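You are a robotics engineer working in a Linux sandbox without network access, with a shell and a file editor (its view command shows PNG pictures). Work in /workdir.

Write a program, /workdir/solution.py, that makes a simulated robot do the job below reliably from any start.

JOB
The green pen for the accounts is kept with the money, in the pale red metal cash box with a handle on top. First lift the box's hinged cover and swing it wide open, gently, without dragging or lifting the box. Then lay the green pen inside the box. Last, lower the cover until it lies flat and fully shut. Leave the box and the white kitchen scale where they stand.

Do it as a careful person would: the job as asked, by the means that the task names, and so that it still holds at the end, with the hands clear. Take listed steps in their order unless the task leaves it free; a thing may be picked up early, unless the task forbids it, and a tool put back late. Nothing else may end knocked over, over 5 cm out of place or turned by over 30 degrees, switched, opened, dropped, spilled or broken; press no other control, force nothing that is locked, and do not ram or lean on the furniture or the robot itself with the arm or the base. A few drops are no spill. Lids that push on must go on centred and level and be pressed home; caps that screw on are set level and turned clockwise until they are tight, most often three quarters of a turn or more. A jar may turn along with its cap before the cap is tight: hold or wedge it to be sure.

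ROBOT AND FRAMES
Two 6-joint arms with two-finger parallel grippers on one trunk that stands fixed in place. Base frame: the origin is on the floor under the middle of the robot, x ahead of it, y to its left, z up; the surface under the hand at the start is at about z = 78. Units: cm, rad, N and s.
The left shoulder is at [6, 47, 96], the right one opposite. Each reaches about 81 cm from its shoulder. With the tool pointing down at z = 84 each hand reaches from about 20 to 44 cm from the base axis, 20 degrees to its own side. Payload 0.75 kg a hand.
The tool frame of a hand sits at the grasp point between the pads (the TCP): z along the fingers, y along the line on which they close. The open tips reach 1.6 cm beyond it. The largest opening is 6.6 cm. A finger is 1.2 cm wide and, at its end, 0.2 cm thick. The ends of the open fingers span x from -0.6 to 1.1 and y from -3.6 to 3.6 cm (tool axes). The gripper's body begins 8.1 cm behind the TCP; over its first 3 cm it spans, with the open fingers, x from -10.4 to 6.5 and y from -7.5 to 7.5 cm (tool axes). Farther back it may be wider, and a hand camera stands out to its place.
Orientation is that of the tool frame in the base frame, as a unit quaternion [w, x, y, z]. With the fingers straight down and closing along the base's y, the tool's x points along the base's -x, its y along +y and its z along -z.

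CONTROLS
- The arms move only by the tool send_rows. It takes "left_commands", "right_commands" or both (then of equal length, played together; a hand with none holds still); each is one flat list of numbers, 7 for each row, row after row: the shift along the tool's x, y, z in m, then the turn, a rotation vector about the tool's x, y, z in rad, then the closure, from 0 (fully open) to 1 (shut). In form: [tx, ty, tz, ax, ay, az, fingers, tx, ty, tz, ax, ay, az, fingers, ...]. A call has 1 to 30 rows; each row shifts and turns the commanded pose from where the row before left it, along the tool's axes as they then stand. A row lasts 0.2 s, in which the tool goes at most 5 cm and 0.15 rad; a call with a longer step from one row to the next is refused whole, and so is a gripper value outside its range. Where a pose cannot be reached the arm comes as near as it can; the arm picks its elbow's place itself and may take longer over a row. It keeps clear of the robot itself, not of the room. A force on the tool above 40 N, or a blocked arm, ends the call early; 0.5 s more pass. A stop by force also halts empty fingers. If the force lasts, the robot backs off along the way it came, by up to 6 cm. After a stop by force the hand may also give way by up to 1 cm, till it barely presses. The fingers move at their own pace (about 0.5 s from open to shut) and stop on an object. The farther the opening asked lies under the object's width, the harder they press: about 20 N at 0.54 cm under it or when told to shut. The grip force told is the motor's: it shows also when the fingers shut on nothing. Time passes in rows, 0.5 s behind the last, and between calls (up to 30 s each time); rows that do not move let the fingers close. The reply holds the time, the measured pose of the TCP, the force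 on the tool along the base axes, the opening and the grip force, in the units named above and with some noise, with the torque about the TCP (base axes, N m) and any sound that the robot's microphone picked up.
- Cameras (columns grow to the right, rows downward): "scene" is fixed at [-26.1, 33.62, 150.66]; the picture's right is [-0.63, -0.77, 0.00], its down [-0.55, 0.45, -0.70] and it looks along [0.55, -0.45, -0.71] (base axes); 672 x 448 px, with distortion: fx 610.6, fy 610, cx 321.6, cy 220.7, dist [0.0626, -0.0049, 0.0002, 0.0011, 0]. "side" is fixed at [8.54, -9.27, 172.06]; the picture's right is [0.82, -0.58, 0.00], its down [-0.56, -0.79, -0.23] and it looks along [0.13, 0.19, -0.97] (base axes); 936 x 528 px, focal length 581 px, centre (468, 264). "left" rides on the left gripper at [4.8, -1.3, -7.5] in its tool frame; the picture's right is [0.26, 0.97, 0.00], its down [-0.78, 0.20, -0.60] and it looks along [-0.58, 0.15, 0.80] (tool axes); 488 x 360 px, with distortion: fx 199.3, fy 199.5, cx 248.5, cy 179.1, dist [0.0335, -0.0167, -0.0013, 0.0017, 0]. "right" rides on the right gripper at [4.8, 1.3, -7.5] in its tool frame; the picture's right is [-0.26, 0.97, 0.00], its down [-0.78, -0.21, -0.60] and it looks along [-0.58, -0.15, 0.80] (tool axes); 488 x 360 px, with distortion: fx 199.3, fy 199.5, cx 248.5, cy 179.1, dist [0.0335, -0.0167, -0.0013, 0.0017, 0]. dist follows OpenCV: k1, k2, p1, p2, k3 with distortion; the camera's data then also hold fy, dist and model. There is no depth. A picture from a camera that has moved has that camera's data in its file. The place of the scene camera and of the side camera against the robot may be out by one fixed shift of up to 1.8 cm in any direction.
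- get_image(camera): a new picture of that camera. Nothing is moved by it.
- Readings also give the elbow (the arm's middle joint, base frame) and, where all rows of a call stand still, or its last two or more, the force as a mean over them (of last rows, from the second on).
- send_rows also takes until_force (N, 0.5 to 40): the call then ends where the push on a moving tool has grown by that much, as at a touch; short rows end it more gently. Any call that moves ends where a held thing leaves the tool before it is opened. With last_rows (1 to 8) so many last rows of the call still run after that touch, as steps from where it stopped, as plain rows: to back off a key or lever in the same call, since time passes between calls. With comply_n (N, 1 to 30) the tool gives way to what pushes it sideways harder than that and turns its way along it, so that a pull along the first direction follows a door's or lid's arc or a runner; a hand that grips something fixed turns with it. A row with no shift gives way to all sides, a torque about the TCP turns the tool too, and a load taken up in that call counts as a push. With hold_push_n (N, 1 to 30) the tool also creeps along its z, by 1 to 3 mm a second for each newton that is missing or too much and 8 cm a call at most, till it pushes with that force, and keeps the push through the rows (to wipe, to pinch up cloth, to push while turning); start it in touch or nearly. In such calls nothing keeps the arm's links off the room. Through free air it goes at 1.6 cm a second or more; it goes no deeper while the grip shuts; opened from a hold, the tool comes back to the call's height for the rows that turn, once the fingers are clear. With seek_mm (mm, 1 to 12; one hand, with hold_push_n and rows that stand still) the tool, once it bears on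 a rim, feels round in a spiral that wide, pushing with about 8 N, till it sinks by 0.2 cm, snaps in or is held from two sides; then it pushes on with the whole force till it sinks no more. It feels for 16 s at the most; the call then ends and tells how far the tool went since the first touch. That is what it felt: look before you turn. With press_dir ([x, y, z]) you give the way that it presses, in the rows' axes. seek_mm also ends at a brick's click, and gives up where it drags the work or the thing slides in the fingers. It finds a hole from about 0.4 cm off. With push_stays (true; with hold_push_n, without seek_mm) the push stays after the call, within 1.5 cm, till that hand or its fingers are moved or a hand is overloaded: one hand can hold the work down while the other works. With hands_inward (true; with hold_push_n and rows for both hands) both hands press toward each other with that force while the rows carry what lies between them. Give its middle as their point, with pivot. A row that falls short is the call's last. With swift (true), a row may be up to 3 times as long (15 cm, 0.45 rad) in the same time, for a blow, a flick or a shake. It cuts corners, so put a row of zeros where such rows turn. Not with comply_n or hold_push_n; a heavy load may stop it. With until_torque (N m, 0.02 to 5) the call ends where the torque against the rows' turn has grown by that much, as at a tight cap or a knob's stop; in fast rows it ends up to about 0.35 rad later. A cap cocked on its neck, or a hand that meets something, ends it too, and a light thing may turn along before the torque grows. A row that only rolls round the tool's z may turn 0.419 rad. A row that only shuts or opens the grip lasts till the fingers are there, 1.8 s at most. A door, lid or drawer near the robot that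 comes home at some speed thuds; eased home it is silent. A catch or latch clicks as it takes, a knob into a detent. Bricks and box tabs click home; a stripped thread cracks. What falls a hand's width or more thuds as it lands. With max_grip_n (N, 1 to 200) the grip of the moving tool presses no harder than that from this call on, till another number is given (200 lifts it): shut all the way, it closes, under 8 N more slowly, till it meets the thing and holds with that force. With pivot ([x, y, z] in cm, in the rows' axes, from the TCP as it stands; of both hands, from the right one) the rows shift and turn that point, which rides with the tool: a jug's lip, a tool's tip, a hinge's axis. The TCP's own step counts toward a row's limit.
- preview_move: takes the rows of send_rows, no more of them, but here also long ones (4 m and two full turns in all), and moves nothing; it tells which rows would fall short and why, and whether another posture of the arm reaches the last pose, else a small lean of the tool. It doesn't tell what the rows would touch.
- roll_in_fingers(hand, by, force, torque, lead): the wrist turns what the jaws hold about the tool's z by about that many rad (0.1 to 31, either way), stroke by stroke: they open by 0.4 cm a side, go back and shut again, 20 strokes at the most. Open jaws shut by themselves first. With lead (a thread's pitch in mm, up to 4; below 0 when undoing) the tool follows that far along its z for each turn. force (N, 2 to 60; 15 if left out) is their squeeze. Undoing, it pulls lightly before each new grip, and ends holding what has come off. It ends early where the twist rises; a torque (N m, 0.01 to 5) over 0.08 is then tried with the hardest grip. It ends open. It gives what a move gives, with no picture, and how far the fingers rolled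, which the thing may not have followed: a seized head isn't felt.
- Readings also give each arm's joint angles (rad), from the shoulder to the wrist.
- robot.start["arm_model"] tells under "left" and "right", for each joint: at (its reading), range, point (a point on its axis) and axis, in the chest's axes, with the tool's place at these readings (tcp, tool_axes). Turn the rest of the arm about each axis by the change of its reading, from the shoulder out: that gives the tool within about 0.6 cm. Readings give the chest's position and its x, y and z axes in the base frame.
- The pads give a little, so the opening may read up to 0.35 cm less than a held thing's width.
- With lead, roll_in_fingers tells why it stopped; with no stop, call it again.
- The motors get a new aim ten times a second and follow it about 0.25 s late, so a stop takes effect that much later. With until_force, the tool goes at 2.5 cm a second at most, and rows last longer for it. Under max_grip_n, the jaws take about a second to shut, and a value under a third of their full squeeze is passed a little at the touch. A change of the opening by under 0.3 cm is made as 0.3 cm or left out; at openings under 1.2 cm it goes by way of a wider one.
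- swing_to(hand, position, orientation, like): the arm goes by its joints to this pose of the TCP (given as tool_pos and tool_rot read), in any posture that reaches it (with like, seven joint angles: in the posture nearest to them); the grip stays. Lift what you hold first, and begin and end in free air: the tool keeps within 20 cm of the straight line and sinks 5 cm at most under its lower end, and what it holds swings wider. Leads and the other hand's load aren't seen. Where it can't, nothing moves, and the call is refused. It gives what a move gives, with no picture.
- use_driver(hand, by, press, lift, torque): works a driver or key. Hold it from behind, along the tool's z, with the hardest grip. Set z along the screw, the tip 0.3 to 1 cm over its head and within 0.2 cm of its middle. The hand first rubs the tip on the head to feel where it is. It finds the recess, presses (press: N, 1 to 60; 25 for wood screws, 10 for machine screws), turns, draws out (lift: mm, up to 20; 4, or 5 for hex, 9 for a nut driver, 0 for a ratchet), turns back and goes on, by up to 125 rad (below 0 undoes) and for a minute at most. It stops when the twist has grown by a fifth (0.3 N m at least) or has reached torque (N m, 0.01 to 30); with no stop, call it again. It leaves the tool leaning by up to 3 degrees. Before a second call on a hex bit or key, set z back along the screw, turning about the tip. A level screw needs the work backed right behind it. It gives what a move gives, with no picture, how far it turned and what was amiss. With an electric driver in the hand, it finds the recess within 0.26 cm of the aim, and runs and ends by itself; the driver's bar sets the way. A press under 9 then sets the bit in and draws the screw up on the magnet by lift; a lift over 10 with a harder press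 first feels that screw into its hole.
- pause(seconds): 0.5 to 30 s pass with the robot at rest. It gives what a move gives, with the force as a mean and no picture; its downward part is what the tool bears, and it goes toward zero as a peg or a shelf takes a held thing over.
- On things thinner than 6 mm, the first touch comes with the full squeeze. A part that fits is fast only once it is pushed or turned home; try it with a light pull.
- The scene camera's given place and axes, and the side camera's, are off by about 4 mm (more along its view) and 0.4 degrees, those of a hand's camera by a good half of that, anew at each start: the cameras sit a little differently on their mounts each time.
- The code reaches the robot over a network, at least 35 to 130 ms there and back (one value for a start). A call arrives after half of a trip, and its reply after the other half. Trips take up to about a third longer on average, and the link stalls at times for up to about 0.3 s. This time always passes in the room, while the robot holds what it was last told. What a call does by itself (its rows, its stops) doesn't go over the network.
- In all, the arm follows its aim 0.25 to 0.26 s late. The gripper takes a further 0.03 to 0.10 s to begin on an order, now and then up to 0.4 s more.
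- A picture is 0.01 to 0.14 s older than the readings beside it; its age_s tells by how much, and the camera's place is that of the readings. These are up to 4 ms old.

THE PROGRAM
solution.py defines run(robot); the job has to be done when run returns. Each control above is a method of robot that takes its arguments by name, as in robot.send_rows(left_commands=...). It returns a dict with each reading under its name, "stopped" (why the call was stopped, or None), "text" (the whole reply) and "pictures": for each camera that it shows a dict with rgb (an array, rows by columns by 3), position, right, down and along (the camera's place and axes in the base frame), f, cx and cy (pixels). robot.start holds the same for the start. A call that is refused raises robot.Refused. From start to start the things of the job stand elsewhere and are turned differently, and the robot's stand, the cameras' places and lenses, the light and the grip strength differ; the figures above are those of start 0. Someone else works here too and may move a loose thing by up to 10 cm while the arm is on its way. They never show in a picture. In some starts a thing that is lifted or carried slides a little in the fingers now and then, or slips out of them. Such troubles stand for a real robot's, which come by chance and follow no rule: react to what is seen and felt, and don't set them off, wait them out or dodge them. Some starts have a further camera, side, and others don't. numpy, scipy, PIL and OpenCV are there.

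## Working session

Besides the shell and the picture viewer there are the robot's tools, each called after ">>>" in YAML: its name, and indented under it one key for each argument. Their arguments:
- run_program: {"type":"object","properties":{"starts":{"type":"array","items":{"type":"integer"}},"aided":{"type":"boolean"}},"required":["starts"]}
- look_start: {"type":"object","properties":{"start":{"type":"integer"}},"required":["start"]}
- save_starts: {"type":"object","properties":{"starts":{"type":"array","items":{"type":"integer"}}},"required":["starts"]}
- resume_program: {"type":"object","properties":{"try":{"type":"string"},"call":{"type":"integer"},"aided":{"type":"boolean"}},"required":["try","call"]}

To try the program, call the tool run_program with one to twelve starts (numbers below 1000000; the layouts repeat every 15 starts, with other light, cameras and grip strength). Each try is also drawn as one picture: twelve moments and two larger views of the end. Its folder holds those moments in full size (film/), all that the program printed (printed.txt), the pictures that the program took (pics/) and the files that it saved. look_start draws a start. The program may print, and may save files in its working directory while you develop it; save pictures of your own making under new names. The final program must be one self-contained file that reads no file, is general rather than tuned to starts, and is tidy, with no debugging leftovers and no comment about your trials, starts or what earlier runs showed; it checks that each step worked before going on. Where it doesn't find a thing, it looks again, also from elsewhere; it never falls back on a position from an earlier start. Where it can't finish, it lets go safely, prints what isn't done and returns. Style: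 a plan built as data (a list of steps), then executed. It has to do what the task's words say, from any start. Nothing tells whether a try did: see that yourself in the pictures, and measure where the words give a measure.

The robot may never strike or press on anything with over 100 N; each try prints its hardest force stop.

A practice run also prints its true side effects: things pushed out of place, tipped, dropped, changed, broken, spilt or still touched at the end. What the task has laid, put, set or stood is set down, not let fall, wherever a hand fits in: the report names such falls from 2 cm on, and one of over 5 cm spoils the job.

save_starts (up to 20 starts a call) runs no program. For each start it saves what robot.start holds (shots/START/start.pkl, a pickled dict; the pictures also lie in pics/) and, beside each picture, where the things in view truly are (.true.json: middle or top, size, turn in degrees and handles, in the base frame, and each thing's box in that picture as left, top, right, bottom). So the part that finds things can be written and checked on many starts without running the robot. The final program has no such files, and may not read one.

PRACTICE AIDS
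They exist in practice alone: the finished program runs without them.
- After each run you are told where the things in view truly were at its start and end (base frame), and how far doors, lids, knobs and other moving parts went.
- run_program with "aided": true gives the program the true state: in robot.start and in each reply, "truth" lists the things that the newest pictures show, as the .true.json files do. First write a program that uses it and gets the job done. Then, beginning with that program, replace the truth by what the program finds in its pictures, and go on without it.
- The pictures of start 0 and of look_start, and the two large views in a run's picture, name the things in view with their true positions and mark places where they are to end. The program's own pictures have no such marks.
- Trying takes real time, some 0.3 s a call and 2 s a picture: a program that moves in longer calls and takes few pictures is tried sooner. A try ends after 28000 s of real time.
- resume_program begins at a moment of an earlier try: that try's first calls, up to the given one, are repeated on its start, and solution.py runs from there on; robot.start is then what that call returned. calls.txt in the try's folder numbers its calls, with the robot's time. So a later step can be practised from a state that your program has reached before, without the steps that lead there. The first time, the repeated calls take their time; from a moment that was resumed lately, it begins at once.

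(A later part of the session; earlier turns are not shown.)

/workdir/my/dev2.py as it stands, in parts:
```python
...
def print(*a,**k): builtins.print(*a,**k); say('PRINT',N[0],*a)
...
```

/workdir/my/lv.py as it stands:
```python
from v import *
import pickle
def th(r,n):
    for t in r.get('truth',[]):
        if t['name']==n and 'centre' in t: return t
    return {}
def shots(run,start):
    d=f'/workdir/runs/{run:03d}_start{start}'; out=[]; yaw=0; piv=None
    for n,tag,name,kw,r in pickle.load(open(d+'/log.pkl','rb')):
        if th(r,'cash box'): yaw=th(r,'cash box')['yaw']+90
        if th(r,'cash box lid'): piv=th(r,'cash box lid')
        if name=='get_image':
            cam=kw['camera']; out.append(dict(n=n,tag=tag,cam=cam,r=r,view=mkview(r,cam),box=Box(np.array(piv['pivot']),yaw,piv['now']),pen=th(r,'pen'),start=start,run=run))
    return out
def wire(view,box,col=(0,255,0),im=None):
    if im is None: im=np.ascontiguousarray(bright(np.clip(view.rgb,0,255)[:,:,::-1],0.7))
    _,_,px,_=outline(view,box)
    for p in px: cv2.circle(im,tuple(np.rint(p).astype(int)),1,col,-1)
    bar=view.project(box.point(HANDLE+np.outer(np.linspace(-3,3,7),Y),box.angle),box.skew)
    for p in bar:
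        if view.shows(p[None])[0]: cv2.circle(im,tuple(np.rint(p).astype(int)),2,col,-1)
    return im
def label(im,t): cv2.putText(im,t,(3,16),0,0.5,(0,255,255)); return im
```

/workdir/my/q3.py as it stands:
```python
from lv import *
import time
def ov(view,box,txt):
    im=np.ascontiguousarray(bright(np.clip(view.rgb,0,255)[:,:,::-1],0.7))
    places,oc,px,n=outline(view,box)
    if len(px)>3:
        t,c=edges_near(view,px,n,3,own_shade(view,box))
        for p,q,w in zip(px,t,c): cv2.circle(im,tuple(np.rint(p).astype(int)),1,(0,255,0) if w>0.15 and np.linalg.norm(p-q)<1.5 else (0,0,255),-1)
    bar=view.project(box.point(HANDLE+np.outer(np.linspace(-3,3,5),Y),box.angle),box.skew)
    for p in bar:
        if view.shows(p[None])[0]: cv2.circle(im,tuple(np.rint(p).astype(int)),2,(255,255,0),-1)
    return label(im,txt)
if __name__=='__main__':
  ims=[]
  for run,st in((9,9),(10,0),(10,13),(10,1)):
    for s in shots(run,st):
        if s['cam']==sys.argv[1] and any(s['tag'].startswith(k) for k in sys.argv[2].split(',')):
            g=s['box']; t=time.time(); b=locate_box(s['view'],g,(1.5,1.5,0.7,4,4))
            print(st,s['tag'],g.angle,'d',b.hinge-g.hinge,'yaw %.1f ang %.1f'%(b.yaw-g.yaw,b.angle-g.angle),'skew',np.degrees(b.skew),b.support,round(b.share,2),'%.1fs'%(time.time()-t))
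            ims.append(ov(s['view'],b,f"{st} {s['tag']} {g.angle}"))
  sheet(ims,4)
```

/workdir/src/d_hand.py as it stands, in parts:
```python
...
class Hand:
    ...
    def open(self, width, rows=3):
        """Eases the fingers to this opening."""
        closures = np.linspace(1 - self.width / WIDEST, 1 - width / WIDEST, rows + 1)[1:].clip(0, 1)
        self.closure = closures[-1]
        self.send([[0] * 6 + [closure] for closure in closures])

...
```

```bash
cd /workdir; cat runs/023_start91/out.txt | cut -c1-220; cat my/dev2.py; cat my/fv.py
```

```text
4 find_box t=7 w 6.6 6.6 fork None | lid -0.0 box [47.1, -1.9] 0 pen ([29.9, -10.6, 78.5], -88.0, 0)
   6 fit d[ 1.    1.52 -0.87] yaw 0.4 ang 0.3 (-0.0) skew[-0.3 -2.8 -3.8] 122 1.00 s17 
   6 fit d[ 1.12  1.21 -0.69] yaw -0.2 ang -0.2 (-0.0) skew[-0.5 -3.3 -4.7] 122 1.00 s3 
6 watch_box t=16 w 6.6 6.6 fork None | lid -0.0 box [47.1, -1.9] 0 pen ([29.9, -10.6, 78.5], -88.0, 0)
   9 fit d[ 0.65  1.09 -0.55] yaw -0.3 ang -0.0 (-0.0) skew[-0.5 -3.8 -4. ] 120 0.88 s2 
   12 fit d[ 0.7   1.15 -0.52] yaw -0.2 ang -0.0 (-0.0) skew[-0.5 -3.7 -4.2] 123 0.93 s1 
18 take_handle t=30 w 0.76 6.6 fork None | lid -0.0 box [47.1, -1.9] 0 pen ([29.9, -10.6, 78.5], -88.0, 0)
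31 lift_cover t=45 w 0.6 6.6 fork None | lid 30.6 box [46.7, -1.6] 0 pen ([29.9, -10.6, 78.5], -88.0, 0)
   36 fit d[-0.44 -0.95 -0.55] yaw -0.1 ang 23.9 (30.8) skew[ -5.4  -4.7 -10.3] 109 0.69 s9 
   38 fit d[-0.67  0.53 -0.68] yaw -0.2 ang 26.3 (30.9) skew[ -2.1  -4.6 -12.2] 100 0.75 s15 
39 fork_cover t=56 w 0.57 4.6 fork 26 | lid 30.9 box [46.7, -1.6] 0 pen ([29.9, -10.6, 78.5], -88.0, 0)
   47 fit d[ 1.    1.1  -0.46] yaw -0.1 ang 30.6 (30.9) skew[-1.1 -3.1 -5.3] 98 0.94 s4 
47 hand_cover_over t=64 w 6.58 4.65 fork 37 | lid 30.9 box [46.7, -1.6] 0 pen ([29.9, -10.6, 78.5], -88.0, 0)
   52 fit d[-2.16  0.41 -1.09] yaw -1.2 ang 71.7 (73.1) skew[ -0.   -1.7 -10.8] 89 0.64 s29 
   55 fit d[-1.49  0.87 -1.04] yaw -0.7 ang 85.9 (91.0) skew[  0.2  -3.9 -11.5] 61 0.54 s13 BAD
55 swing_cover_up t=73 w 6.58 5.24 fork 81 | lid 91.0 box [47.0, -1.4] 2 pen ([29.9, -10.6, 78.5], -88.0, 0)
PRINT 55 Trouble in the step 'swing the cover wide open': the right camera has lost sight of the cover
   57 fit d[ 1.24  0.77 -0.7 ] yaw 0.2 ang 91.5 (91.7) skew[-0.3 -3.4 -6.4] 152 1.00 s7 
57 watch_box t=75 w 6.58 5.27 fork 81 | lid 91.7 box [47.0, -1.4] 2 pen ([29.9, -10.6, 78.5], -88.0, 0)
   58 fit d[-1.86  1.1  -1.21] yaw -1.2 ang 87.5 (91.8) skew[  0.   -4.2 -10.6] 67 0.60 s21 BAD
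58 swing_cover_up t=75 w 6.58 5.27 fork 81 | lid 91.8 box [47.0, -1.4] 2 pen ([29.9, -10.6, 78.5], -88.0, 0)
PRINT 58 Trouble in the step 'swing the cover wide open': the right camera has lost sight of the cover
   60 fit d[ 1.31  0.67 -0.69] yaw 0.2 ang 92.1 (92.1) skew[-0.5 -3.6 -6.4] 152 0.98 s6 
60 watch_box t=77 w 6.58 5.27 fork 81 | lid 92.1 box [47.0, -1.4] 2 pen ([29.9, -10.6, 78.5], -88.0, 0)
   61 fit d[-1.87  0.73 -1.11] yaw -1.2 ang 88.0 (92.2) skew[  0.2  -4.3 -10.7] 66 0.60 s18 
   63 fit d[-1.82  0.57 -1.29] yaw -1.1 ang 87.9 (92.5) skew[ -0.1  -4.5 -10.9] 58 0.57 s18 BAD
63 swing_cover_up t=80 w 6.58 5.29 fork 84 | lid 92.5 box [47.0, -1.4] 2 pen ([29.9, -10.6, 78.5], -88.0, 0)
PRINT 63 Trouble in the step 'swing the cover wide open': the right camera has lost sight of the cover
   65 fit d[ 1.25  0.65 -0.77] yaw 0.2 ang 93.1 (92.4) skew[-0.5 -3.4 -6.4] 151 0.97 s2 
65 watch_box t=82 w 6.58 5.29 fork 84 | lid 92.4 box [47.0, -1.4] 2 pen ([29.9, -10.6, 78.5], -88.0, 0)
   66 fit d[-1.91  0.47 -1.27] yaw -1.2 ang 88.2 (92.4) skew[ -0.1  -4.3 -10.8] 60 0.59 s19 BAD
66 swing_cover_up t=82 w 6.58 5.29 fork 84 | lid 92.4 box [47.0, -1.4] 2 pen ([29.9, -10.6, 78.5], -88.0, 0)
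PRINT 66 Trouble in the step 'swing the cover wide open': the right camera has lost sight of the cover
   68 fit d[ 1.21  0.67 -0.87] yaw 0.2 ang 93.1 (92.3) skew[-0.4 -3.1 -6.4] 151 0.98 s3 
68 watch_box t=85 w 6.58 5.29 fork 84 | lid 92.3 box [47.0, -1.4] 2 pen ([29.9, -10.6, 78.5], -88.0, 0)
   69 fit d[-2.15  0.5  -0.86] yaw -1.5 ang 89.0 (92.3) skew[ -1.   -5.2 -10.2] 58 0.50 s18 BAD
69 swing_cover_up t=85 w 6.58 5.29 fork 84 | lid 92.3 box [47.0, -1.4] 2 pen ([29.9, -10.6, 78.5], -88.0, 0)
PRINT 69 Trouble in the step 'swing the cover wide open': the right camera has lost sight of the cover
   71 fit d[ 1.22  0.54 -0.87] yaw 0.3 ang 93.0 (92.2) skew[-0.4 -3.1 -6.5] 150 0.98 s3 
71 watch_box t=88 w 6.58 5.29 fork 84 | lid 92.2 box [47.0, -1.3] 2 pen ([29.9, -10.6, 78.5], -88.0, 0)
   72 fit d[-1.96 -0.14 -1.2 ] yaw -1.1 ang 88.4 (92.2) skew[ -0.2  -4.3 -10.8] 56 0.58 s18 BAD
72 swing_cover_up t=88 w 6.58 5.29 fork 84 | lid 92.2 box [47.0, -1.3] 2 pen ([29.9, -10.6, 78.5], -88.0, 0)
PRINT 72 Trouble in the step 'swing the cover wide open': the right camera has lost sight of the cover
   74 fit d[ 1.23  0.48 -0.91] yaw 0.3 ang 93.2 (92.1) skew[-0.5 -3.1 -6.6] 152 0.99 s3 
74 watch_box t=91 w 6.58 5.29 fork 84 | lid 92.1 box [47.0, -1.3] 2 pen ([29.9, -10.6, 78.5], -88.0, 0)
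   75 fit d[-2.01  2.22 -1.02] yaw -1.6 ang 88.4 (92.1) skew[ -0.8  -5.  -10.1] 77 0.66 s34 
   77 fit d[-1.82  2.5  -1.48] yaw -1.4 ang 87.5 (92.0) skew[  0.1  -4.6 -10.3] 76 0.81 s46 BAD
77 swing_cover_up t=94 w 6.58 5.31 fork 86 | lid 92.0 box [47.0, -1.3] 2 pen ([29.9, -10.6, 78.5], -88.0, 0)
PRINT 77 Trouble in the step 'swing the cover wide open': the right camera has lost sight of the cover
   79 fit d[ 1.17  0.44 -0.91] yaw 0.4 ang 93.0 (91.8) skew[-0.5 -3.  -6.7] 149 0.99 s3 
79 watch_box t=96 w 6.58 5.31 fork 86 | lid 91.8 box [47.1, -1.3] 2 pen ([29.9, -10.6, 78.5], -88.0, 0)
   80 fit d[-1.91  2.49 -1.5 ] yaw -1.4 ang 87.5 (91.8) skew[  0.1  -4.4 -10.4] 76 0.83 s45 BAD
80 swing_cover_up t=96 w 6.58 5.31 fork 86 | lid 91.8 box [47.1, -1.3] 2 pen ([29.9, -10.6, 78.5], -88.0, 0)
PRINT 80 Trouble in the step 'swing the cover wide open': the right camera has lost sight of the cover
83 draw_fork_out t=102 w 6.58 6.55 fork None | lid 91.7 box [47.1, -1.3] 2 pen ([29.9, -10.6, 78.5], -88.0, 0)
86 rest_hands t=111 w 6.58 6.55 fork None | lid 91.7 box [47.1, -1.3] 2 pen ([29.9, -10.6, 78.5], -88.0, 0)
PRINT 86 Not done: swing the cover wide open; lay the green pen in the box; lower the cover; shut the cover; take the hands clear.


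import pickle, builtins, functools
np.set_printoptions(precision=2,suppress=True,linewidth=200)
LOG=[]; FITS=[]; TRUE={}; TAG=['']; N=[0]
OUT=open('out.txt','w')
def say(*a,**k): builtins.print(*a,**k,file=OUT,flush=True)
def print(*a,**k): builtins.print(*a,**k); say('PRINT',N[0],*a)
def tr():
    l=TRUE.get('cash box lid'); b=TRUE.get('cash box'); p=TRUE.get('pen')
    return f"lid {l and l['now']} box {l and l['pivot'][:2]} {b and round(b['yaw']+90)} pen {p and (p['centre'],p['yaw'],p.get('tilt'))}"
class Spy:
    def __init__(s,robot): s.r=robot; s.start=robot.start; s.Refused=robot.Refused; s.readings=dict(robot.start); s.note(robot.start)
    def note(s,rep):
        for t in rep.get('truth',[]):
            if 'centre' in t: TRUE[t['name']]=t
    def __getattr__(s,name):
        f=getattr(s.r,name)
        def g(**kw):
            rep=f(**kw); N[0]+=1; s.readings.update(rep); s.note(rep)
            LOG.append((N[0],TAG[0],name,{k:v for k,v in kw.items() if 'commands' not in k},dict(s.readings) if name=='get_image' else {k:v for k,v in rep.items() if k!='pictures'}))
            odd=[l for l in rep['text'].split('\n') if 'heard' in l or 'short' in l or 'stopped' in l or 'near' in l]
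            if odd: say('!!',N[0],TAG[0],odd)
            return rep
        return g
_locate=locate_box
def locate_box(view,guess,spread,angles=()):
    b=_locate(view,guess,spread,angles); FITS.append((N[0],replace(guess),spread,angles,replace(b))); l=TRUE.get('cash box lid')
    d=b.hinge-l['pivot'] if l else b.hinge
    say(f"   {N[0]} fit d{d} yaw {b.yaw:.1f} ang {b.angle:.1f} ({l and l['now']}) skew{np.degrees(b.skew).round(1)} {b.support} {b.share:.2f} s{b.surprise:.0f}",'' if b.trusted else 'BAD')
    return b
_pens=Job.pens_in
def pens_in(self,view):
    ps=_pens(self,view); p=TRUE.get('pen')
    say(f"   {N[0]} pens",[(q.middle,round(np.degrees(np.arctan2(q.way[1],q.way[0]))),round(float(q.length),1),round(float(q.tipward),2)) for q in ps[:2]],p and (p['centre'],p['yaw']))
    return ps
Job.pens_in=pens_in
_still=still_lies_there
def still_lies_there(view,skew,pen):
    barrel = pen.centre + np.outer(np.linspace(-0.5, 0.5, 15) * BARREL_LENGTH, pen.way)
    say(f"   {N[0]} still",view.lookup(cv2.dilate(green_mask(view), np.ones((21, 21), np.uint8)), view.project(barrel, skew)))
    return _still(view,skew,pen)
def wrap(f):
    def g(job,*a,**k):
        old=TAG[0]; TAG[0]=f.__name__; n=N[0]
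        try: return f(job,*a,**k)
        finally:
            if N[0]>n: say(f"{N[0]} {f.__name__} t={job.left.readings['time']:.0f} w {job.left.width} {job.right.width} fork {job.fork_angle and round(job.fork_angle)} |",tr())
            TAG[0]=old
    return g
for st in PLAN: st.actions=[wrap(a) for a in st.actions]
LETTING_GO=[wrap(a) for a in LETTING_GO]
for name in('find_pen','close_in_on_pen','grip_pen','raise_right'): setattr(Job,name,wrap(getattr(Job,name)))
_run=run
def run(robot):
    try: _run(Spy(robot))
    finally: pickle.dump(LOG,open('log.pkl','wb')); pickle.dump([(n,vars(g),tuple(s),a,vars(b)) for n,g,s,a,b in FITS],open('fits.pkl','wb'))
from q3 import *
def fits(run,st):
    d=f'/workdir/runs/{run:03d}_start{st}'; S={s['n']:s for s in shots(run,st)}; out=[]
    for n,g,sp,an,b in pickle.load(open(d+'/fits.pkl','rb')):
        s=dict(S[n]); s.update(guess=Box(**g),spread=Spread(*sp),angles=an,fit=Box(**b)); out.append(s)
    return out
if __name__=='__main__':
    ims=[]
    for a in sys.argv[1:]:
        run,st,ns=a.split(':'); ns=[int(n) for n in ns.split(',')]; F={s['n']:s for s in shots(int(run),int(st))}; F.update({s['n']:s for s in fits(int(run),int(st))})
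        for n in ns:
            s=F[n]
            if 'fit' in s: ims.append(ov(s['view'],s['fit'],f"{st}:{n} fit {s['fit'].angle:.0f} true {s['box'].angle}"))
            else: ims.append(label(np.ascontiguousarray(bright(np.clip(s['view'].rgb,0,255)[:,:,::-1],0.7)),f"{st}:{n} {s['tag']}"))
    sheet(ims,min(4,len(ims)))
```

```bash
cd /workdir/my; python3 fv.py 23:91:36,38,52,55,61,77 23:95:54,60; python3 -c "
from PIL import Image; print(Image.open('t.png').size)"
```

```text
(1952, 720)
```

View /workdir/my/t.png

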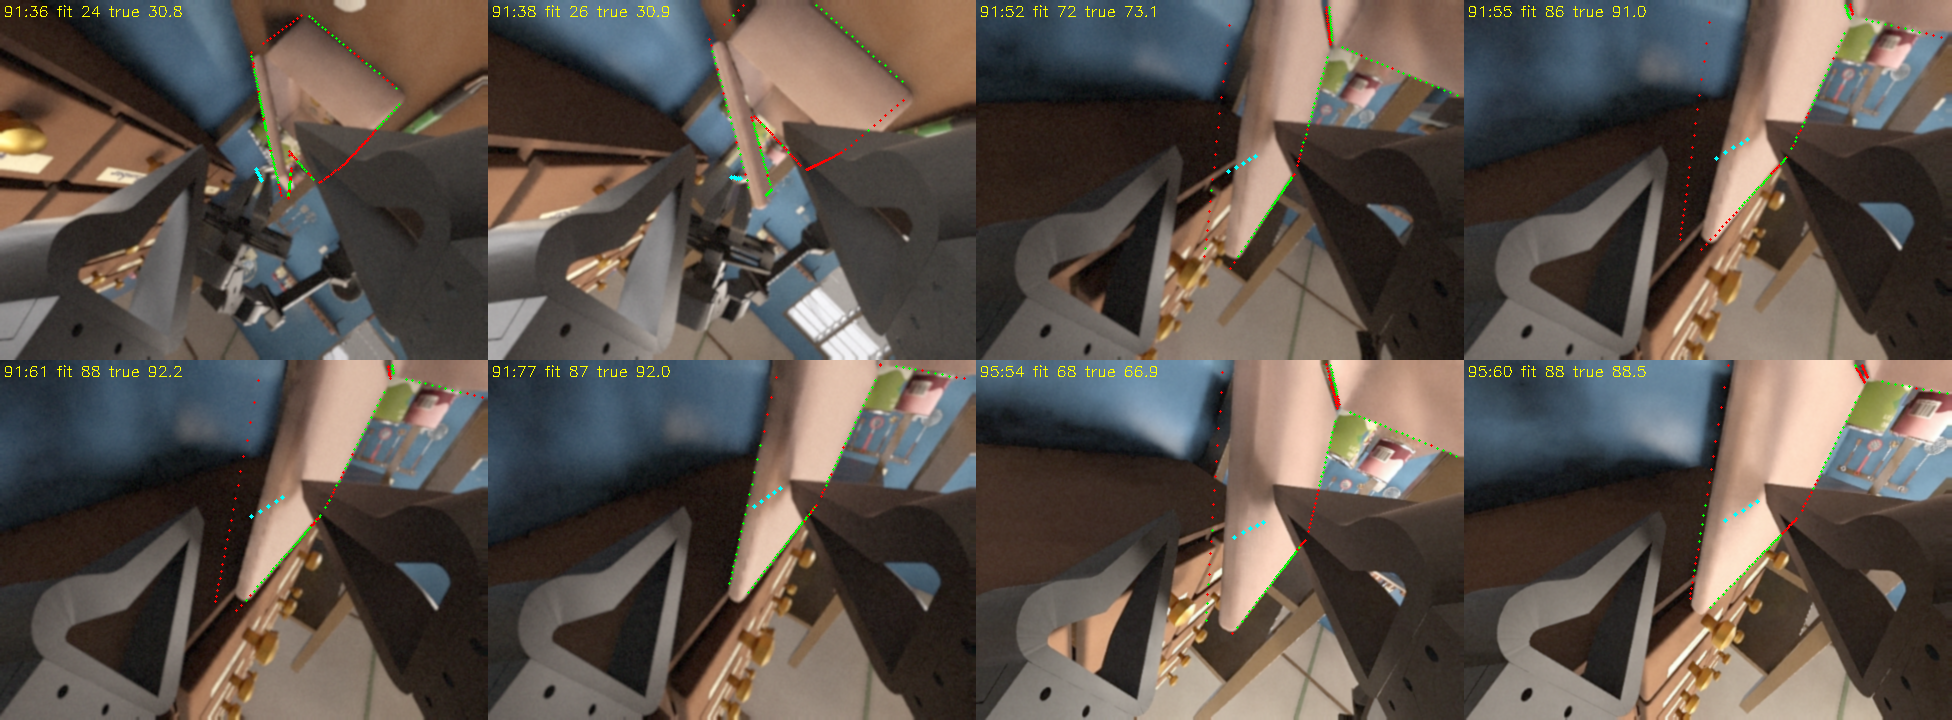

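```bash
cd /workdir/my; cat w13.py; cat w2.py; cat q3.py | head -60; ls p_*.py
```

```text
# regression over recorded fits with today's spreads; usage: w13.py name step modes...
from v import *
import pickle,time,collections,os
from multiprocessing import Pool
cv2.setNumThreads(1)
A=[a for a in pickle.load(open('all.pkl','rb')) if a['fit'] and a['run']>=21]
if os.environ.get('TAGS'): A=[a for a in A if a['tag'] in os.environ['TAGS'].split(',')]
P=dict(plain=(1,1,1),cold=(0.8,1,1.12),warm=(1.15,1,0.88),dim=(0.65,)*3,bright=(1.4,)*3)
def one(i):
    a=A[i]; pic=dict(a['pic']); pic['rgb']=np.clip(pic['rgb']*np.array(P[mode]),0,255).astype(np.uint8)
    sp=Spread(*a['spread']); g=Box(**a['guess']); an=() if a['angles'] is None else a['angles']
    if sp.angle>20: sp=sp._replace(angle=3.0); an=(); g.angle=a['box']['angle']+2*(a['box']['angle']>5)
    if a['run']==20 and a['tag']=='swing_cover_up': sp=Spread(0.5,0.4,0.7,10,1.0)
    if a['tag'] in('look_into_box','lay_pen'): g.angle=a['box']['angle']
    v=View(pic,a['pivot']); b=locate_box(v,g,sp,an); t=Box(**a['box'])
    return dict(id=(a['run'],a['start'],a['n']),key=(a['tag'],a['cam'],int(t.angle>10)+int(t.angle>60)),fit=vars(b),trusted=b.trusted,da=b.angle-t.angle,d=b.point(HANDLE,b.angle)-t.point(HANDLE,t.angle),dh=b.hinge-t.hinge)
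def report(R):
    G=collections.defaultdict(list)
    for r in R: G[r['key']].append(r)
    for k,v in sorted(G.items()):
        da=np.array([r['da'] for r in v]); d=np.array([r['d'] for r in v]); dh=np.array([r['dh'] for r in v]); sh=np.array([r['fit']['share'] for r in v])
        w=v[np.abs(da-np.median(da)).argmax()]
        print(f"{k[0]:17}{k[1]:6}{k[2]} n{len(v):3} bad {sum(not r['trusted'] for r in v)} share {np.median(sh):.2f}/{sh.min():.2f} surp {max(r['fit']['surprise'] for r in v):.0f} ang {da.mean():+.1f} sd {da.std():.2f} worst {w['da']:+.1f} {w['id']} handle sd {d.std(0)} hinge sd {dh.std(0)}")
if __name__=='__main__':
  for mode in sys.argv[3:]:
    with Pool(2) as p: R=p.map(one,range(0,len(A),int(sys.argv[2])),4)
    pickle.dump(R,open(f'R_{sys.argv[1]}_{mode}.pkl','wb')); print(mode); report(R)
from fv import *
import os,glob
# collect raw hand pictures with their fits into one compact file
out=[]
for d in sorted(glob.glob('/workdir/runs/0[12]*_start*')):
    if not os.path.exists(d+'/log.pkl'): continue
    run,st=int(d.split('/')[-1][:3]),int(d.split('start')[1])
    if run<18: continue
    try:
        S={s['n']:s for s in shots(run,st)}
        if os.path.exists(d+'/fits.pkl'):
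            seen=set()
            for n,g,sp,an,b in pickle.load(open(d+'/fits.pkl','rb')):
                if n in S and n not in seen:
                    seen.add(n); S[n].update(guess=g,spread=sp,angles=an,fit=b)
    except Exception as e: print(d,e); continue
    for s in S.values():
        if (run,st)==(21,81) or (run,st)==(22,81) and s['n']>148: continue
        cam=s['cam']; r=s['r']
        out.append(dict(run=run,start=st,n=s['n'],tag=s['tag'],cam=cam,pic=r['pictures'][cam],pivot=r[cam+'_tool_pos'] if cam in('left','right') else None,
            width=r.get(cam+'_gripper_width'),box=vars(s['box']),pen=s['pen'],guess=s.get('guess'),spread=s.get('spread'),angles=s.get('angles'),fit=s.get('fit')))
    print(run,st,len(S),end=' | ',flush=True)
pickle.dump(out,open('all.pkl','wb'))
print(len(out))
from lv import *
import time
def ov(view,box,txt):
    im=np.ascontiguousarray(bright(np.clip(view.rgb,0,255)[:,:,::-1],0.7))
    places,oc,px,n=outline(view,box)
    if len(px)>3:
        t,c=edges_near(view,px,n,3,own_shade(view,box))
        for p,q,w in zip(px,t,c): cv2.circle(im,tuple(np.rint(p).astype(int)),1,(0,255,0) if w>0.15 and np.linalg.norm(p-q)<1.5 else (0,0,255),-1)
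    bar=view.project(box.point(HANDLE+np.outer(np.linspace(-3,3,5),Y),box.angle),box.skew)
    for p in bar:
        if view.shows(p[None])[0]: cv2.circle(im,tuple(np.rint(p).astype(int)),2,(255,255,0),-1)
    return label(im,txt)
if __name__=='__main__':
  ims=[]
  for run,st in((9,9),(10,0),(10,13),(10,1)):
    for s in shots(run,st):
        if s['cam']==sys.argv[1] and any(s['tag'].startswith(k) for k in sys.argv[2].split(',')):
            g=s['box']; t=time.time(); b=locate_box(s['view'],g,(1.5,1.5,0.7,4,4))
            print(st,s['tag'],g.angle,'d',b.hinge-g.hinge,'yaw %.1f ang %.1f'%(b.yaw-g.yaw,b.angle-g.angle),'skew',np.degrees(b.skew),b.support,round(b.share,2),'%.1fs'%(time.time()-t))
            ims.append(ov(s['view'],b,f"{st} {s['tag']} {g.angle}"))
  sheet(ims,4)
p_cost.py
p_dark.py
```

```bash
cd /workdir; for s in 89 87 94 90 92 93; do echo "== $s"; grep -n -E "pens|PRINT|!!|still|grip_pen|pick_up|lay_pen|raise_right" runs/023_start$s/out.txt | cut -c1-230; done
```

```text
== 89
24:   74 pens [] ([27.8, -16.2, 78.5], -112.0)
26:   76 pens [(array([ 27.78, -16.44,  79.15]), 67, 8.0, -0.85)] ([27.8, -16.2, 78.5], -112.0)
28:   78 pens [(array([ 28.34, -16.34,  79.15]), 67, 8.2, -0.85)] ([27.8, -16.2, 78.5], -112.0)
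29:   80 pens [(array([ 28.28, -16.67,  79.15]), 66, 8.2, -0.89)] ([27.8, -16.2, 78.5], -112.0)
31:   89 still [0 0 0 0 0 1 1 1 1 1 1 1 1 1 1]
32:96 grip_pen t=116 w 6.6 0.41 fork None | lid 93.3 box [41.2, 6.2] 0 pen ([29.5, -12.5, 78.5], -117.0, 2)
33:96 pick_up_pen t=116 w 6.6 0.41 fork None | lid 93.3 box [41.2, 6.2] 0 pen ([29.5, -12.5, 78.5], -117.0, 2)
34:PRINT 96 Trouble in the step 'lay the green pen in the box': the fingers missed the pen
35:99 raise_right t=121 w 6.6 2.16 fork None | lid 93.3 box [41.2, 6.2] 0 pen ([29.6, -12.5, 78.5], -117.0, 0)
41:   108 pens [] ([29.6, -12.5, 78.5], -117.0)
43:   110 pens [(array([ 29.54, -12.71,  79.14]), 62, 7.9, -0.79)] ([29.6, -12.5, 78.5], -117.0)
45:   112 pens [(array([ 30.03, -12.86,  79.14]), 61, 8.1, -0.78)] ([29.6, -12.5, 78.5], -117.0)
46:   114 pens [(array([ 29.96, -13.21,  79.14]), 60, 8.1, -0.87)] ([29.6, -12.5, 78.5], -117.0)
48:   123 still [1 1 1 1 1 1 1 1 1 1 1 1 1 1 1]
49:129 grip_pen t=152 w 6.6 0.88 fork None | lid 93.3 box [41.2, 6.2] 0 pen ([29.3, -12.4, 78.5], -119.0, 7)
50:132 pick_up_pen t=155 w 6.6 0.86 fork None | lid 93.3 box [41.2, 6.2] 0 pen ([29.4, -12.3, 81.5], -119.0, 7)
51:133 raise_right t=157 w 6.6 0.86 fork None | lid 93.3 box [41.2, 6.2] 0 pen ([29.7, -12.1, 88.6], -119.0, 9)
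52:142 raise_right t=170 w 6.6 2.18 fork None | lid 93.3 box [41.2, 6.2] 0 pen ([32.5, 5.9, 79.0], -90.0, 74)
54:   146 pens [(array([32.87,  5.27, 79.74]), 88, 7.9, -0.68)] ([32.5, 5.9, 79.0], -90.0)
55:146 lay_pen t=172 w 6.6 6.59 fork None | lid 93.3 box [41.2, 6.2] 0 pen ([32.5, 5.9, 79.0], -90.0, 74)
74:PRINT 205 Done: the green pen is in the box and the cover is shut.
== 87
25:   70 pens [] ([28.2, -41.3, 78.5], 84.0)
27:   72 pens [(array([ 28.33, -41.36,  78.35]), 83, 6.1, 0.89)] ([28.2, -41.3, 78.5], 84.0)
29:   74 pens [(array([ 26.29, -42.32,  78.35]), 85, 7.9, 0.77)] ([28.2, -41.3, 78.5], 84.0)
30:   76 pens [(array([ 26.6 , -41.76,  78.35]), 85, 8.1, 0.87)] ([28.2, -41.3, 78.5], 84.0)
31:   78 pens [(array([ 26.67, -41.77,  78.35]), 85, 8.1, 0.82)] ([28.2, -41.3, 78.5], 84.0)
33:   87 still [0 0 0 0 0 0 0 0 0 0 0 0 0 0 0]
34:87 grip_pen t=117 w 6.55 2.92 fork None | lid 91.3 box [47.1, -11.0] 0 pen ([35.5, -39.5, 78.4], 81.0, 54)
35:87 pick_up_pen t=117 w 6.55 2.92 fork None | lid 91.3 box [47.1, -11.0] 0 pen ([35.5, -39.5, 78.4], 81.0, 54)
36:PRINT 87 Trouble in the step 'lay the green pen in the box': the pen has been moved
37:88 raise_right t=120 w 6.55 2.92 fork None | lid 91.3 box [47.1, -11.0] 0 pen ([35.5, -39.5, 78.4], 81.0, 54)
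43:   97 pens [] ([35.5, -39.5, 78.4], 81.0)
45:   99 pens [(array([ 35.48, -40.49,  78.54]), 81, 8.0, 0.9)] ([35.5, -39.5, 78.4], 81.0)
47:   101 pens [(array([ 33.84, -40.27,  78.54]), 82, 7.8, 0.69)] ([35.5, -39.5, 78.4], 81.0)
48:   103 pens [(array([ 34.12, -39.83,  78.54]), 83, 8.0, 0.81)] ([35.5, -39.5, 78.4], 81.0)
49:   105 pens [(array([ 34.2 , -39.87,  78.54]), 83, 7.9, 0.68)] ([35.5, -39.5, 78.4], 81.0)
51:   115 still [1 1 1 1 1 1 1 1 1 1 1 1 1 1 1]
52:123 grip_pen t=158 w 6.55 1.12 fork None | lid 91.3 box [47.1, -11.0] 0 pen ([35.7, -39.6, 78.4], 79.0, 56)
53:126 pick_up_pen t=161 w 6.55 1.08 fork None | lid 91.3 box [47.1, -11.0] 0 pen ([36.0, -39.4, 81.4], 80.0, 60)
54:127 raise_right t=163 w 6.55 1.08 fork None | lid 91.3 box [47.1, -11.0] 0 pen ([36.1, -39.0, 88.4], 81.0, 57)
55:136 raise_right t=177 w 6.55 2.2 fork None | lid 91.3 box [47.1, -11.0] 0 pen ([39.6, -11.7, 79.0], 88.0, 54)
57:   140 pens [(array([ 39.75, -11.33,  79.18]), 87, 8.2, 0.57)] ([39.6, -11.7, 79.0], 88.0)
58:140 lay_pen t=179 w 6.55 6.55 fork None | lid 91.3 box [47.1, -11.0] 0 pen ([39.6, -11.7, 79.0], 88.0, 54)
77:PRINT 203 Done: the green pen is in the box and the cover is shut.
== 94
23:   72 pens [] ([28.3, -15.1, 78.5], 48.0)
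25:   74 pens [(array([ 28.59, -14.49,  79.24]), 47, 8.2, 0.81)] ([28.3, -15.1, 78.5], 48.0)
27:   76 pens [(array([ 28.64, -14.44,  79.24]), 47, 8.2, 0.7)] ([28.3, -15.1, 78.5], 48.0)
28:   78 pens [(array([ 28.57, -14.28,  79.24]), 47, 8.2, 0.83)] ([29.1, -12.4, 78.5], 48.0)
30:   90 still [0 0 0 0 0 0 0 0 0 0 0 0 0 1 1]
31:90 grip_pen t=111 w 6.56 2.92 fork None | lid 91.5 box [42.7, 6.2] 0 pen ([29.2, -12.2, 78.5], 48.0, 0)
32:90 pick_up_pen t=111 w 6.56 2.92 fork None | lid 91.5 box [42.7, 6.2] 0 pen ([29.2, -12.2, 78.5], 48.0, 0)
33:PRINT 90 Trouble in the step 'lay the green pen in the box': the pen has been moved
34:92 raise_right t=115 w 6.56 2.96 fork None | lid 91.5 box [42.7, 6.2] 0 pen ([29.2, -12.2, 78.5], 48.0, 0)
40:   101 pens [] ([29.2, -12.2, 78.5], 48.0)
42:   103 pens [(array([ 29.56, -11.54,  79.23]), 48, 8.1, 0.78)] ([29.2, -12.2, 78.5], 48.0)
44:   105 pens [(array([ 29.58, -11.52,  79.23]), 47, 8.2, 0.73)] ([29.2, -12.2, 78.5], 48.0)
45:   107 pens [(array([ 29.37, -11.69,  79.23]), 47, 8.2, 0.76)] ([29.2, -12.2, 78.5], 48.0)
47:   116 still [1 1 1 1 1 1 1 1 1 1 1 1 1 1 1]
48:125 grip_pen t=149 w 6.56 1.12 fork None | lid 91.5 box [42.7, 6.2] 0 pen ([29.3, -12.2, 78.5], 47.0, 0)
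49:128 pick_up_pen t=152 w 6.56 1.12 fork None | lid 91.5 box [42.7, 6.2] 0 pen ([29.2, -12.1, 81.4], 47.0, 2)
50:129 raise_right t=154 w 6.56 1.12 fork None | lid 91.5 box [42.7, 6.2] 0 pen ([29.5, -11.9, 88.6], 47.0, 4)
51:138 raise_right t=167 w 6.56 2.21 fork None | lid 91.5 box [42.7, 6.2] 0 pen ([35.6, 5.3, 79.0], 90.0, 54)
53:   142 pens [(array([35.76,  6.08, 79.87]), 90, 8.1, 0.68)] ([35.6, 5.3, 79.0], 90.0)
54:142 lay_pen t=170 w 6.56 6.6 fork None | lid 91.5 box [42.7, 6.2] 0 pen ([35.6, 5.3, 79.0], 90.0, 54)
73:PRINT 202 Done: the green pen is in the box and the cover is shut.
== 90
24:   70 pens [] ([21.1, -6.0, 78.5], -90.0)
26:   72 pens [(array([20.73, -6.14, 78.99]), 89, 5.3, -0.26)] ([21.1, -6.0, 78.5], -90.0)
28:   75 pens [(array([21.7 , -5.45, 78.99]), 89, 7.2, -0.68)] ([21.1, -6.0, 78.5], -90.0)
29:   77 pens [(array([21.35, -5.6 , 78.99]), 89, 7.6, -0.61)] ([21.1, -6.0, 78.5], -90.0)
31:   86 still [1 1 1 1 1 1 1 1 1 1 1 1 1 0 0]
32:94 grip_pen t=119 w 6.58 0.88 fork None | lid 92.9 box [36.2, 11.1] 0 pen ([21.1, -6.0, 78.5], -90.0, 0)
33:97 pick_up_pen t=122 w 6.58 0.88 fork None | lid 92.9 box [36.2, 11.1] 0 pen ([21.2, -5.9, 81.4], -91.0, 1)
34:!! 98 raise_right ['stopped in row 4 (right hand): the held thing left the tool; the commanded pose is now the measured one']
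35:98 raise_right t=124 w 6.58 0.0 fork None | lid 92.9 box [36.2, 11.1] 0 pen ([20.6, -6.4, 78.4], -84.0, 54)
36:98 lay_pen t=124 w 6.58 0.0 fork None | lid 92.9 box [36.2, 11.1] 0 pen ([20.6, -6.4, 78.4], -84.0, 54)
37:PRINT 98 Trouble in the step 'lay the green pen in the box': the right arm was stopped: stopped in row 4 (right hand): the held thing left the tool; the commanded pose is now the measured one
38:101 raise_right t=128 w 6.58 2.19 fork None | lid 92.9 box [36.2, 11.1] 0 pen ([20.6, -6.4, 78.4], -84.0, 54)
44:   109 pens [] ([20.6, -6.4, 78.4], -84.0)
46:   111 pens [(array([20.21, -5.94, 78.97]), 97, 7.5, -0.6)] ([20.6, -6.4, 78.4], -84.0)
48:   113 pens [(array([20.89, -5.53, 78.97]), 95, 7.8, -0.59)] ([20.6, -6.4, 78.4], -84.0)
49:   116 pens [(array([20.85, -5.76, 78.97]), 96, 7.8, -0.49)] ([20.6, -6.4, 78.4], -84.0)
51:   122 still [1 1 1 1 1 1 1 1 1 1 1 1 1 1 1]
52:131 grip_pen t=162 w 6.58 0.87 fork None | lid 92.9 box [36.2, 11.1] 0 pen ([20.2, -6.4, 78.4], -87.0, 55)
53:134 pick_up_pen t=165 w 6.58 0.87 fork None | lid 92.9 box [36.2, 11.1] 0 pen ([20.2, -6.4, 81.4], -87.0, 55)
54:135 raise_right t=167 w 6.58 0.87 fork None | lid 92.9 box [36.2, 11.1] 0 pen ([20.3, -6.2, 87.6], -87.0, 56)
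55:144 raise_right t=180 w 6.58 2.18 fork None | lid 92.9 box [36.2, 11.1] 0 pen ([28.4, 10.6, 79.0], -93.0, 54)
57:   148 pens [(array([28.29, 11.03, 79.61]), 87, 7.9, -0.93)] ([28.4, 10.6, 79.0], -93.0)
58:148 lay_pen t=183 w 6.58 6.56 fork None | lid 92.9 box [36.2, 11.1] 0 pen ([28.4, 10.6, 79.0], -93.0, 54)
78:PRINT 206 Done: the green pen is in the box and the cover is shut.
== 92
24:   70 pens [] ([27.5, -19.4, 78.5], -75.0)
26:   72 pens [(array([ 28.27, -19.61,  78.41]), 104, 7.8, -0.81)] ([27.5, -19.4, 78.5], -75.0)
28:   74 pens [(array([ 28.29, -18.97,  78.41]), 104, 7.9, -0.76)] ([27.5, -19.4, 78.5], -75.0)
29:   76 pens [(array([ 28.15, -19.26,  78.41]), 103, 7.8, -0.81)] ([27.5, -19.4, 78.5], -75.0)
31:   83 still [1 1 1 1 1 1 1 1 1 1 1 1 1 1 1]
32:91 grip_pen t=122 w 6.57 0.91 fork None | lid 92.9 box [42.4, 6.3] 1 pen ([27.9, -19.3, 78.5], -75.0, 18)
33:!! 94 pick_up_pen ['stopped in row 2 (right hand): the held thing left the tool; the commanded pose is now the measured one']
34:94 pick_up_pen t=125 w 6.57 0.0 fork None | lid 92.9 box [42.4, 6.3] 1 pen ([28.1, -19.5, 78.6], -74.0, 36)
35:PRINT 94 Trouble in the step 'lay the green pen in the box': the right arm was stopped: stopped in row 2 (right hand): the held thing left the tool; the commanded pose is now the measured one
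36:97 raise_right t=130 w 6.57 2.2 fork None | lid 92.9 box [42.4, 6.3] 1 pen ([28.1, -19.5, 78.6], -74.0, 36)
42:   105 pens [] ([28.1, -19.5, 78.6], -74.0)
44:   107 pens [(array([ 28.92, -19.65,  78.4 ]), 103, 7.7, -0.84)] ([28.1, -19.5, 78.6], -74.0)
46:   109 pens [(array([ 28.93, -19.11,  78.4 ]), 104, 7.8, -0.55)] ([28.1, -19.5, 78.6], -74.0)
47:   111 pens [(array([ 28.82, -19.49,  78.4 ]), 103, 7.6, -0.4)] ([28.1, -19.5, 78.6], -74.0)
49:   118 still [1 1 1 1 1 1 1 1 1 1 1 1 1 1 1]
50:124 grip_pen t=162 w 6.57 0.87 fork None | lid 92.9 box [42.4, 6.3] 1 pen ([28.5, -19.3, 78.6], -75.0, 65)
51:127 pick_up_pen t=165 w 6.57 0.87 fork None | lid 92.9 box [42.4, 6.3] 1 pen ([29.0, -19.1, 81.8], -76.0, 64)
52:128 raise_right t=167 w 6.57 0.87 fork None | lid 92.9 box [42.4, 6.3] 1 pen ([29.2, -19.2, 87.5], -76.0, 64)
53:138 raise_right t=182 w 6.57 2.19 fork None | lid 92.9 box [42.4, 6.3] 1 pen ([34.9, 6.1, 79.2], -89.0, 54)
55:   142 pens [(array([35.8 ,  5.56, 79.  ]), 92, 7.1, -0.68)] ([34.9, 6.1, 79.2], -89.0)
56:142 lay_pen t=185 w 6.57 6.59 fork None | lid 92.9 box [42.4, 6.3] 1 pen ([34.9, 6.1, 79.2], -89.0, 54)
76:PRINT 202 Done: the green pen is in the box and the cover is shut.
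== 93
24:   72 pens [] ([37.8, -23.5, 78.5], -124.0)
26:   74 pens [(array([ 38.05, -23.4 ,  79.46]), 54, 7.8, -0.61)] ([37.8, -23.5, 78.5], -124.0)
28:   77 pens [(array([ 38.06, -23.72,  79.46]), 54, 8.0, -0.71)] ([37.8, -23.5, 78.5], -124.0)
29:   79 pens [(array([ 37.81, -24.01,  79.46]), 54, 8.0, -0.73)] ([37.8, -23.5, 78.5], -124.0)
31:   88 still [1 1 1 1 1 1 1 1 1 1 1 1 1 1 1]
32:96 grip_pen t=118 w 6.59 0.86 fork None | lid 92.9 box [57.0, 0.2] 0 pen ([37.6, -23.5, 78.5], -125.0, 1)
33:!! 99 pick_up_pen ['stopped in row 3 (right hand): the held thing left the tool; the commanded pose is now the measured one']
34:99 pick_up_pen t=122 w 6.59 0.0 fork None | lid 92.9 box [57.0, 0.2] 0 pen ([39.1, -23.8, 78.5], -120.0, 0)
35:PRINT 99 Trouble in the step 'lay the green pen in the box': the right arm was stopped: stopped in row 3 (right hand): the held thing left the tool; the commanded pose is now the measured one
36:102 raise_right t=126 w 6.59 2.21 fork None | lid 92.9 box [57.0, 0.2] 0 pen ([39.1, -23.8, 78.5], -120.0, 0)
42:   110 pens [] ([39.1, -23.8, 78.5], -120.0)
44:   112 pens [(array([ 39.21, -23.62,  79.45]), 59, 7.8, -0.84)] ([39.1, -23.8, 78.5], -120.0)
46:   114 pens [(array([ 39.28, -24.16,  79.45]), 59, 8.0, -0.74)] ([39.1, -23.8, 78.5], -120.0)
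47:   116 pens [(array([ 39.16, -24.41,  79.45]), 59, 7.9, -0.69)] ([39.1, -23.8, 78.5], -120.0)
49:   127 still [1 1 1 1 1 1 1 1 1 1 1 1 1 1 1]
50:133 grip_pen t=161 w 6.59 0.86 fork None | lid 92.9 box [57.0, 0.2] 0 pen ([39.0, -23.7, 78.5], -120.0, 0)
51:136 pick_up_pen t=164 w 6.59 0.86 fork None | lid 92.9 box [57.0, 0.2] 0 pen ([42.4, -23.5, 82.5], -121.0, 0)
52:138 raise_right t=167 w 6.59 0.86 fork None | lid 92.9 box [57.0, 0.2] 0 pen ([42.6, -23.8, 88.4], -121.0, 2)
53:147 raise_right t=181 w 6.59 2.14 fork None | lid 92.9 box [57.0, 0.2] 0 pen ([48.6, -0.3, 79.0], -90.0, 54)
55:   151 pens [(array([48.5 , -0.2 , 80.01]), 89, 8.1, -0.48)] ([48.6, -0.3, 79.0], -90.0)
56:151 lay_pen t=183 w 6.59 6.59 fork None | lid 92.9 box [57.0, 0.2] 0 pen ([48.6, -0.3, 79.0], -90.0, 54)
75:PRINT 217 Done: the green pen is in the box and the cover is shut.
```

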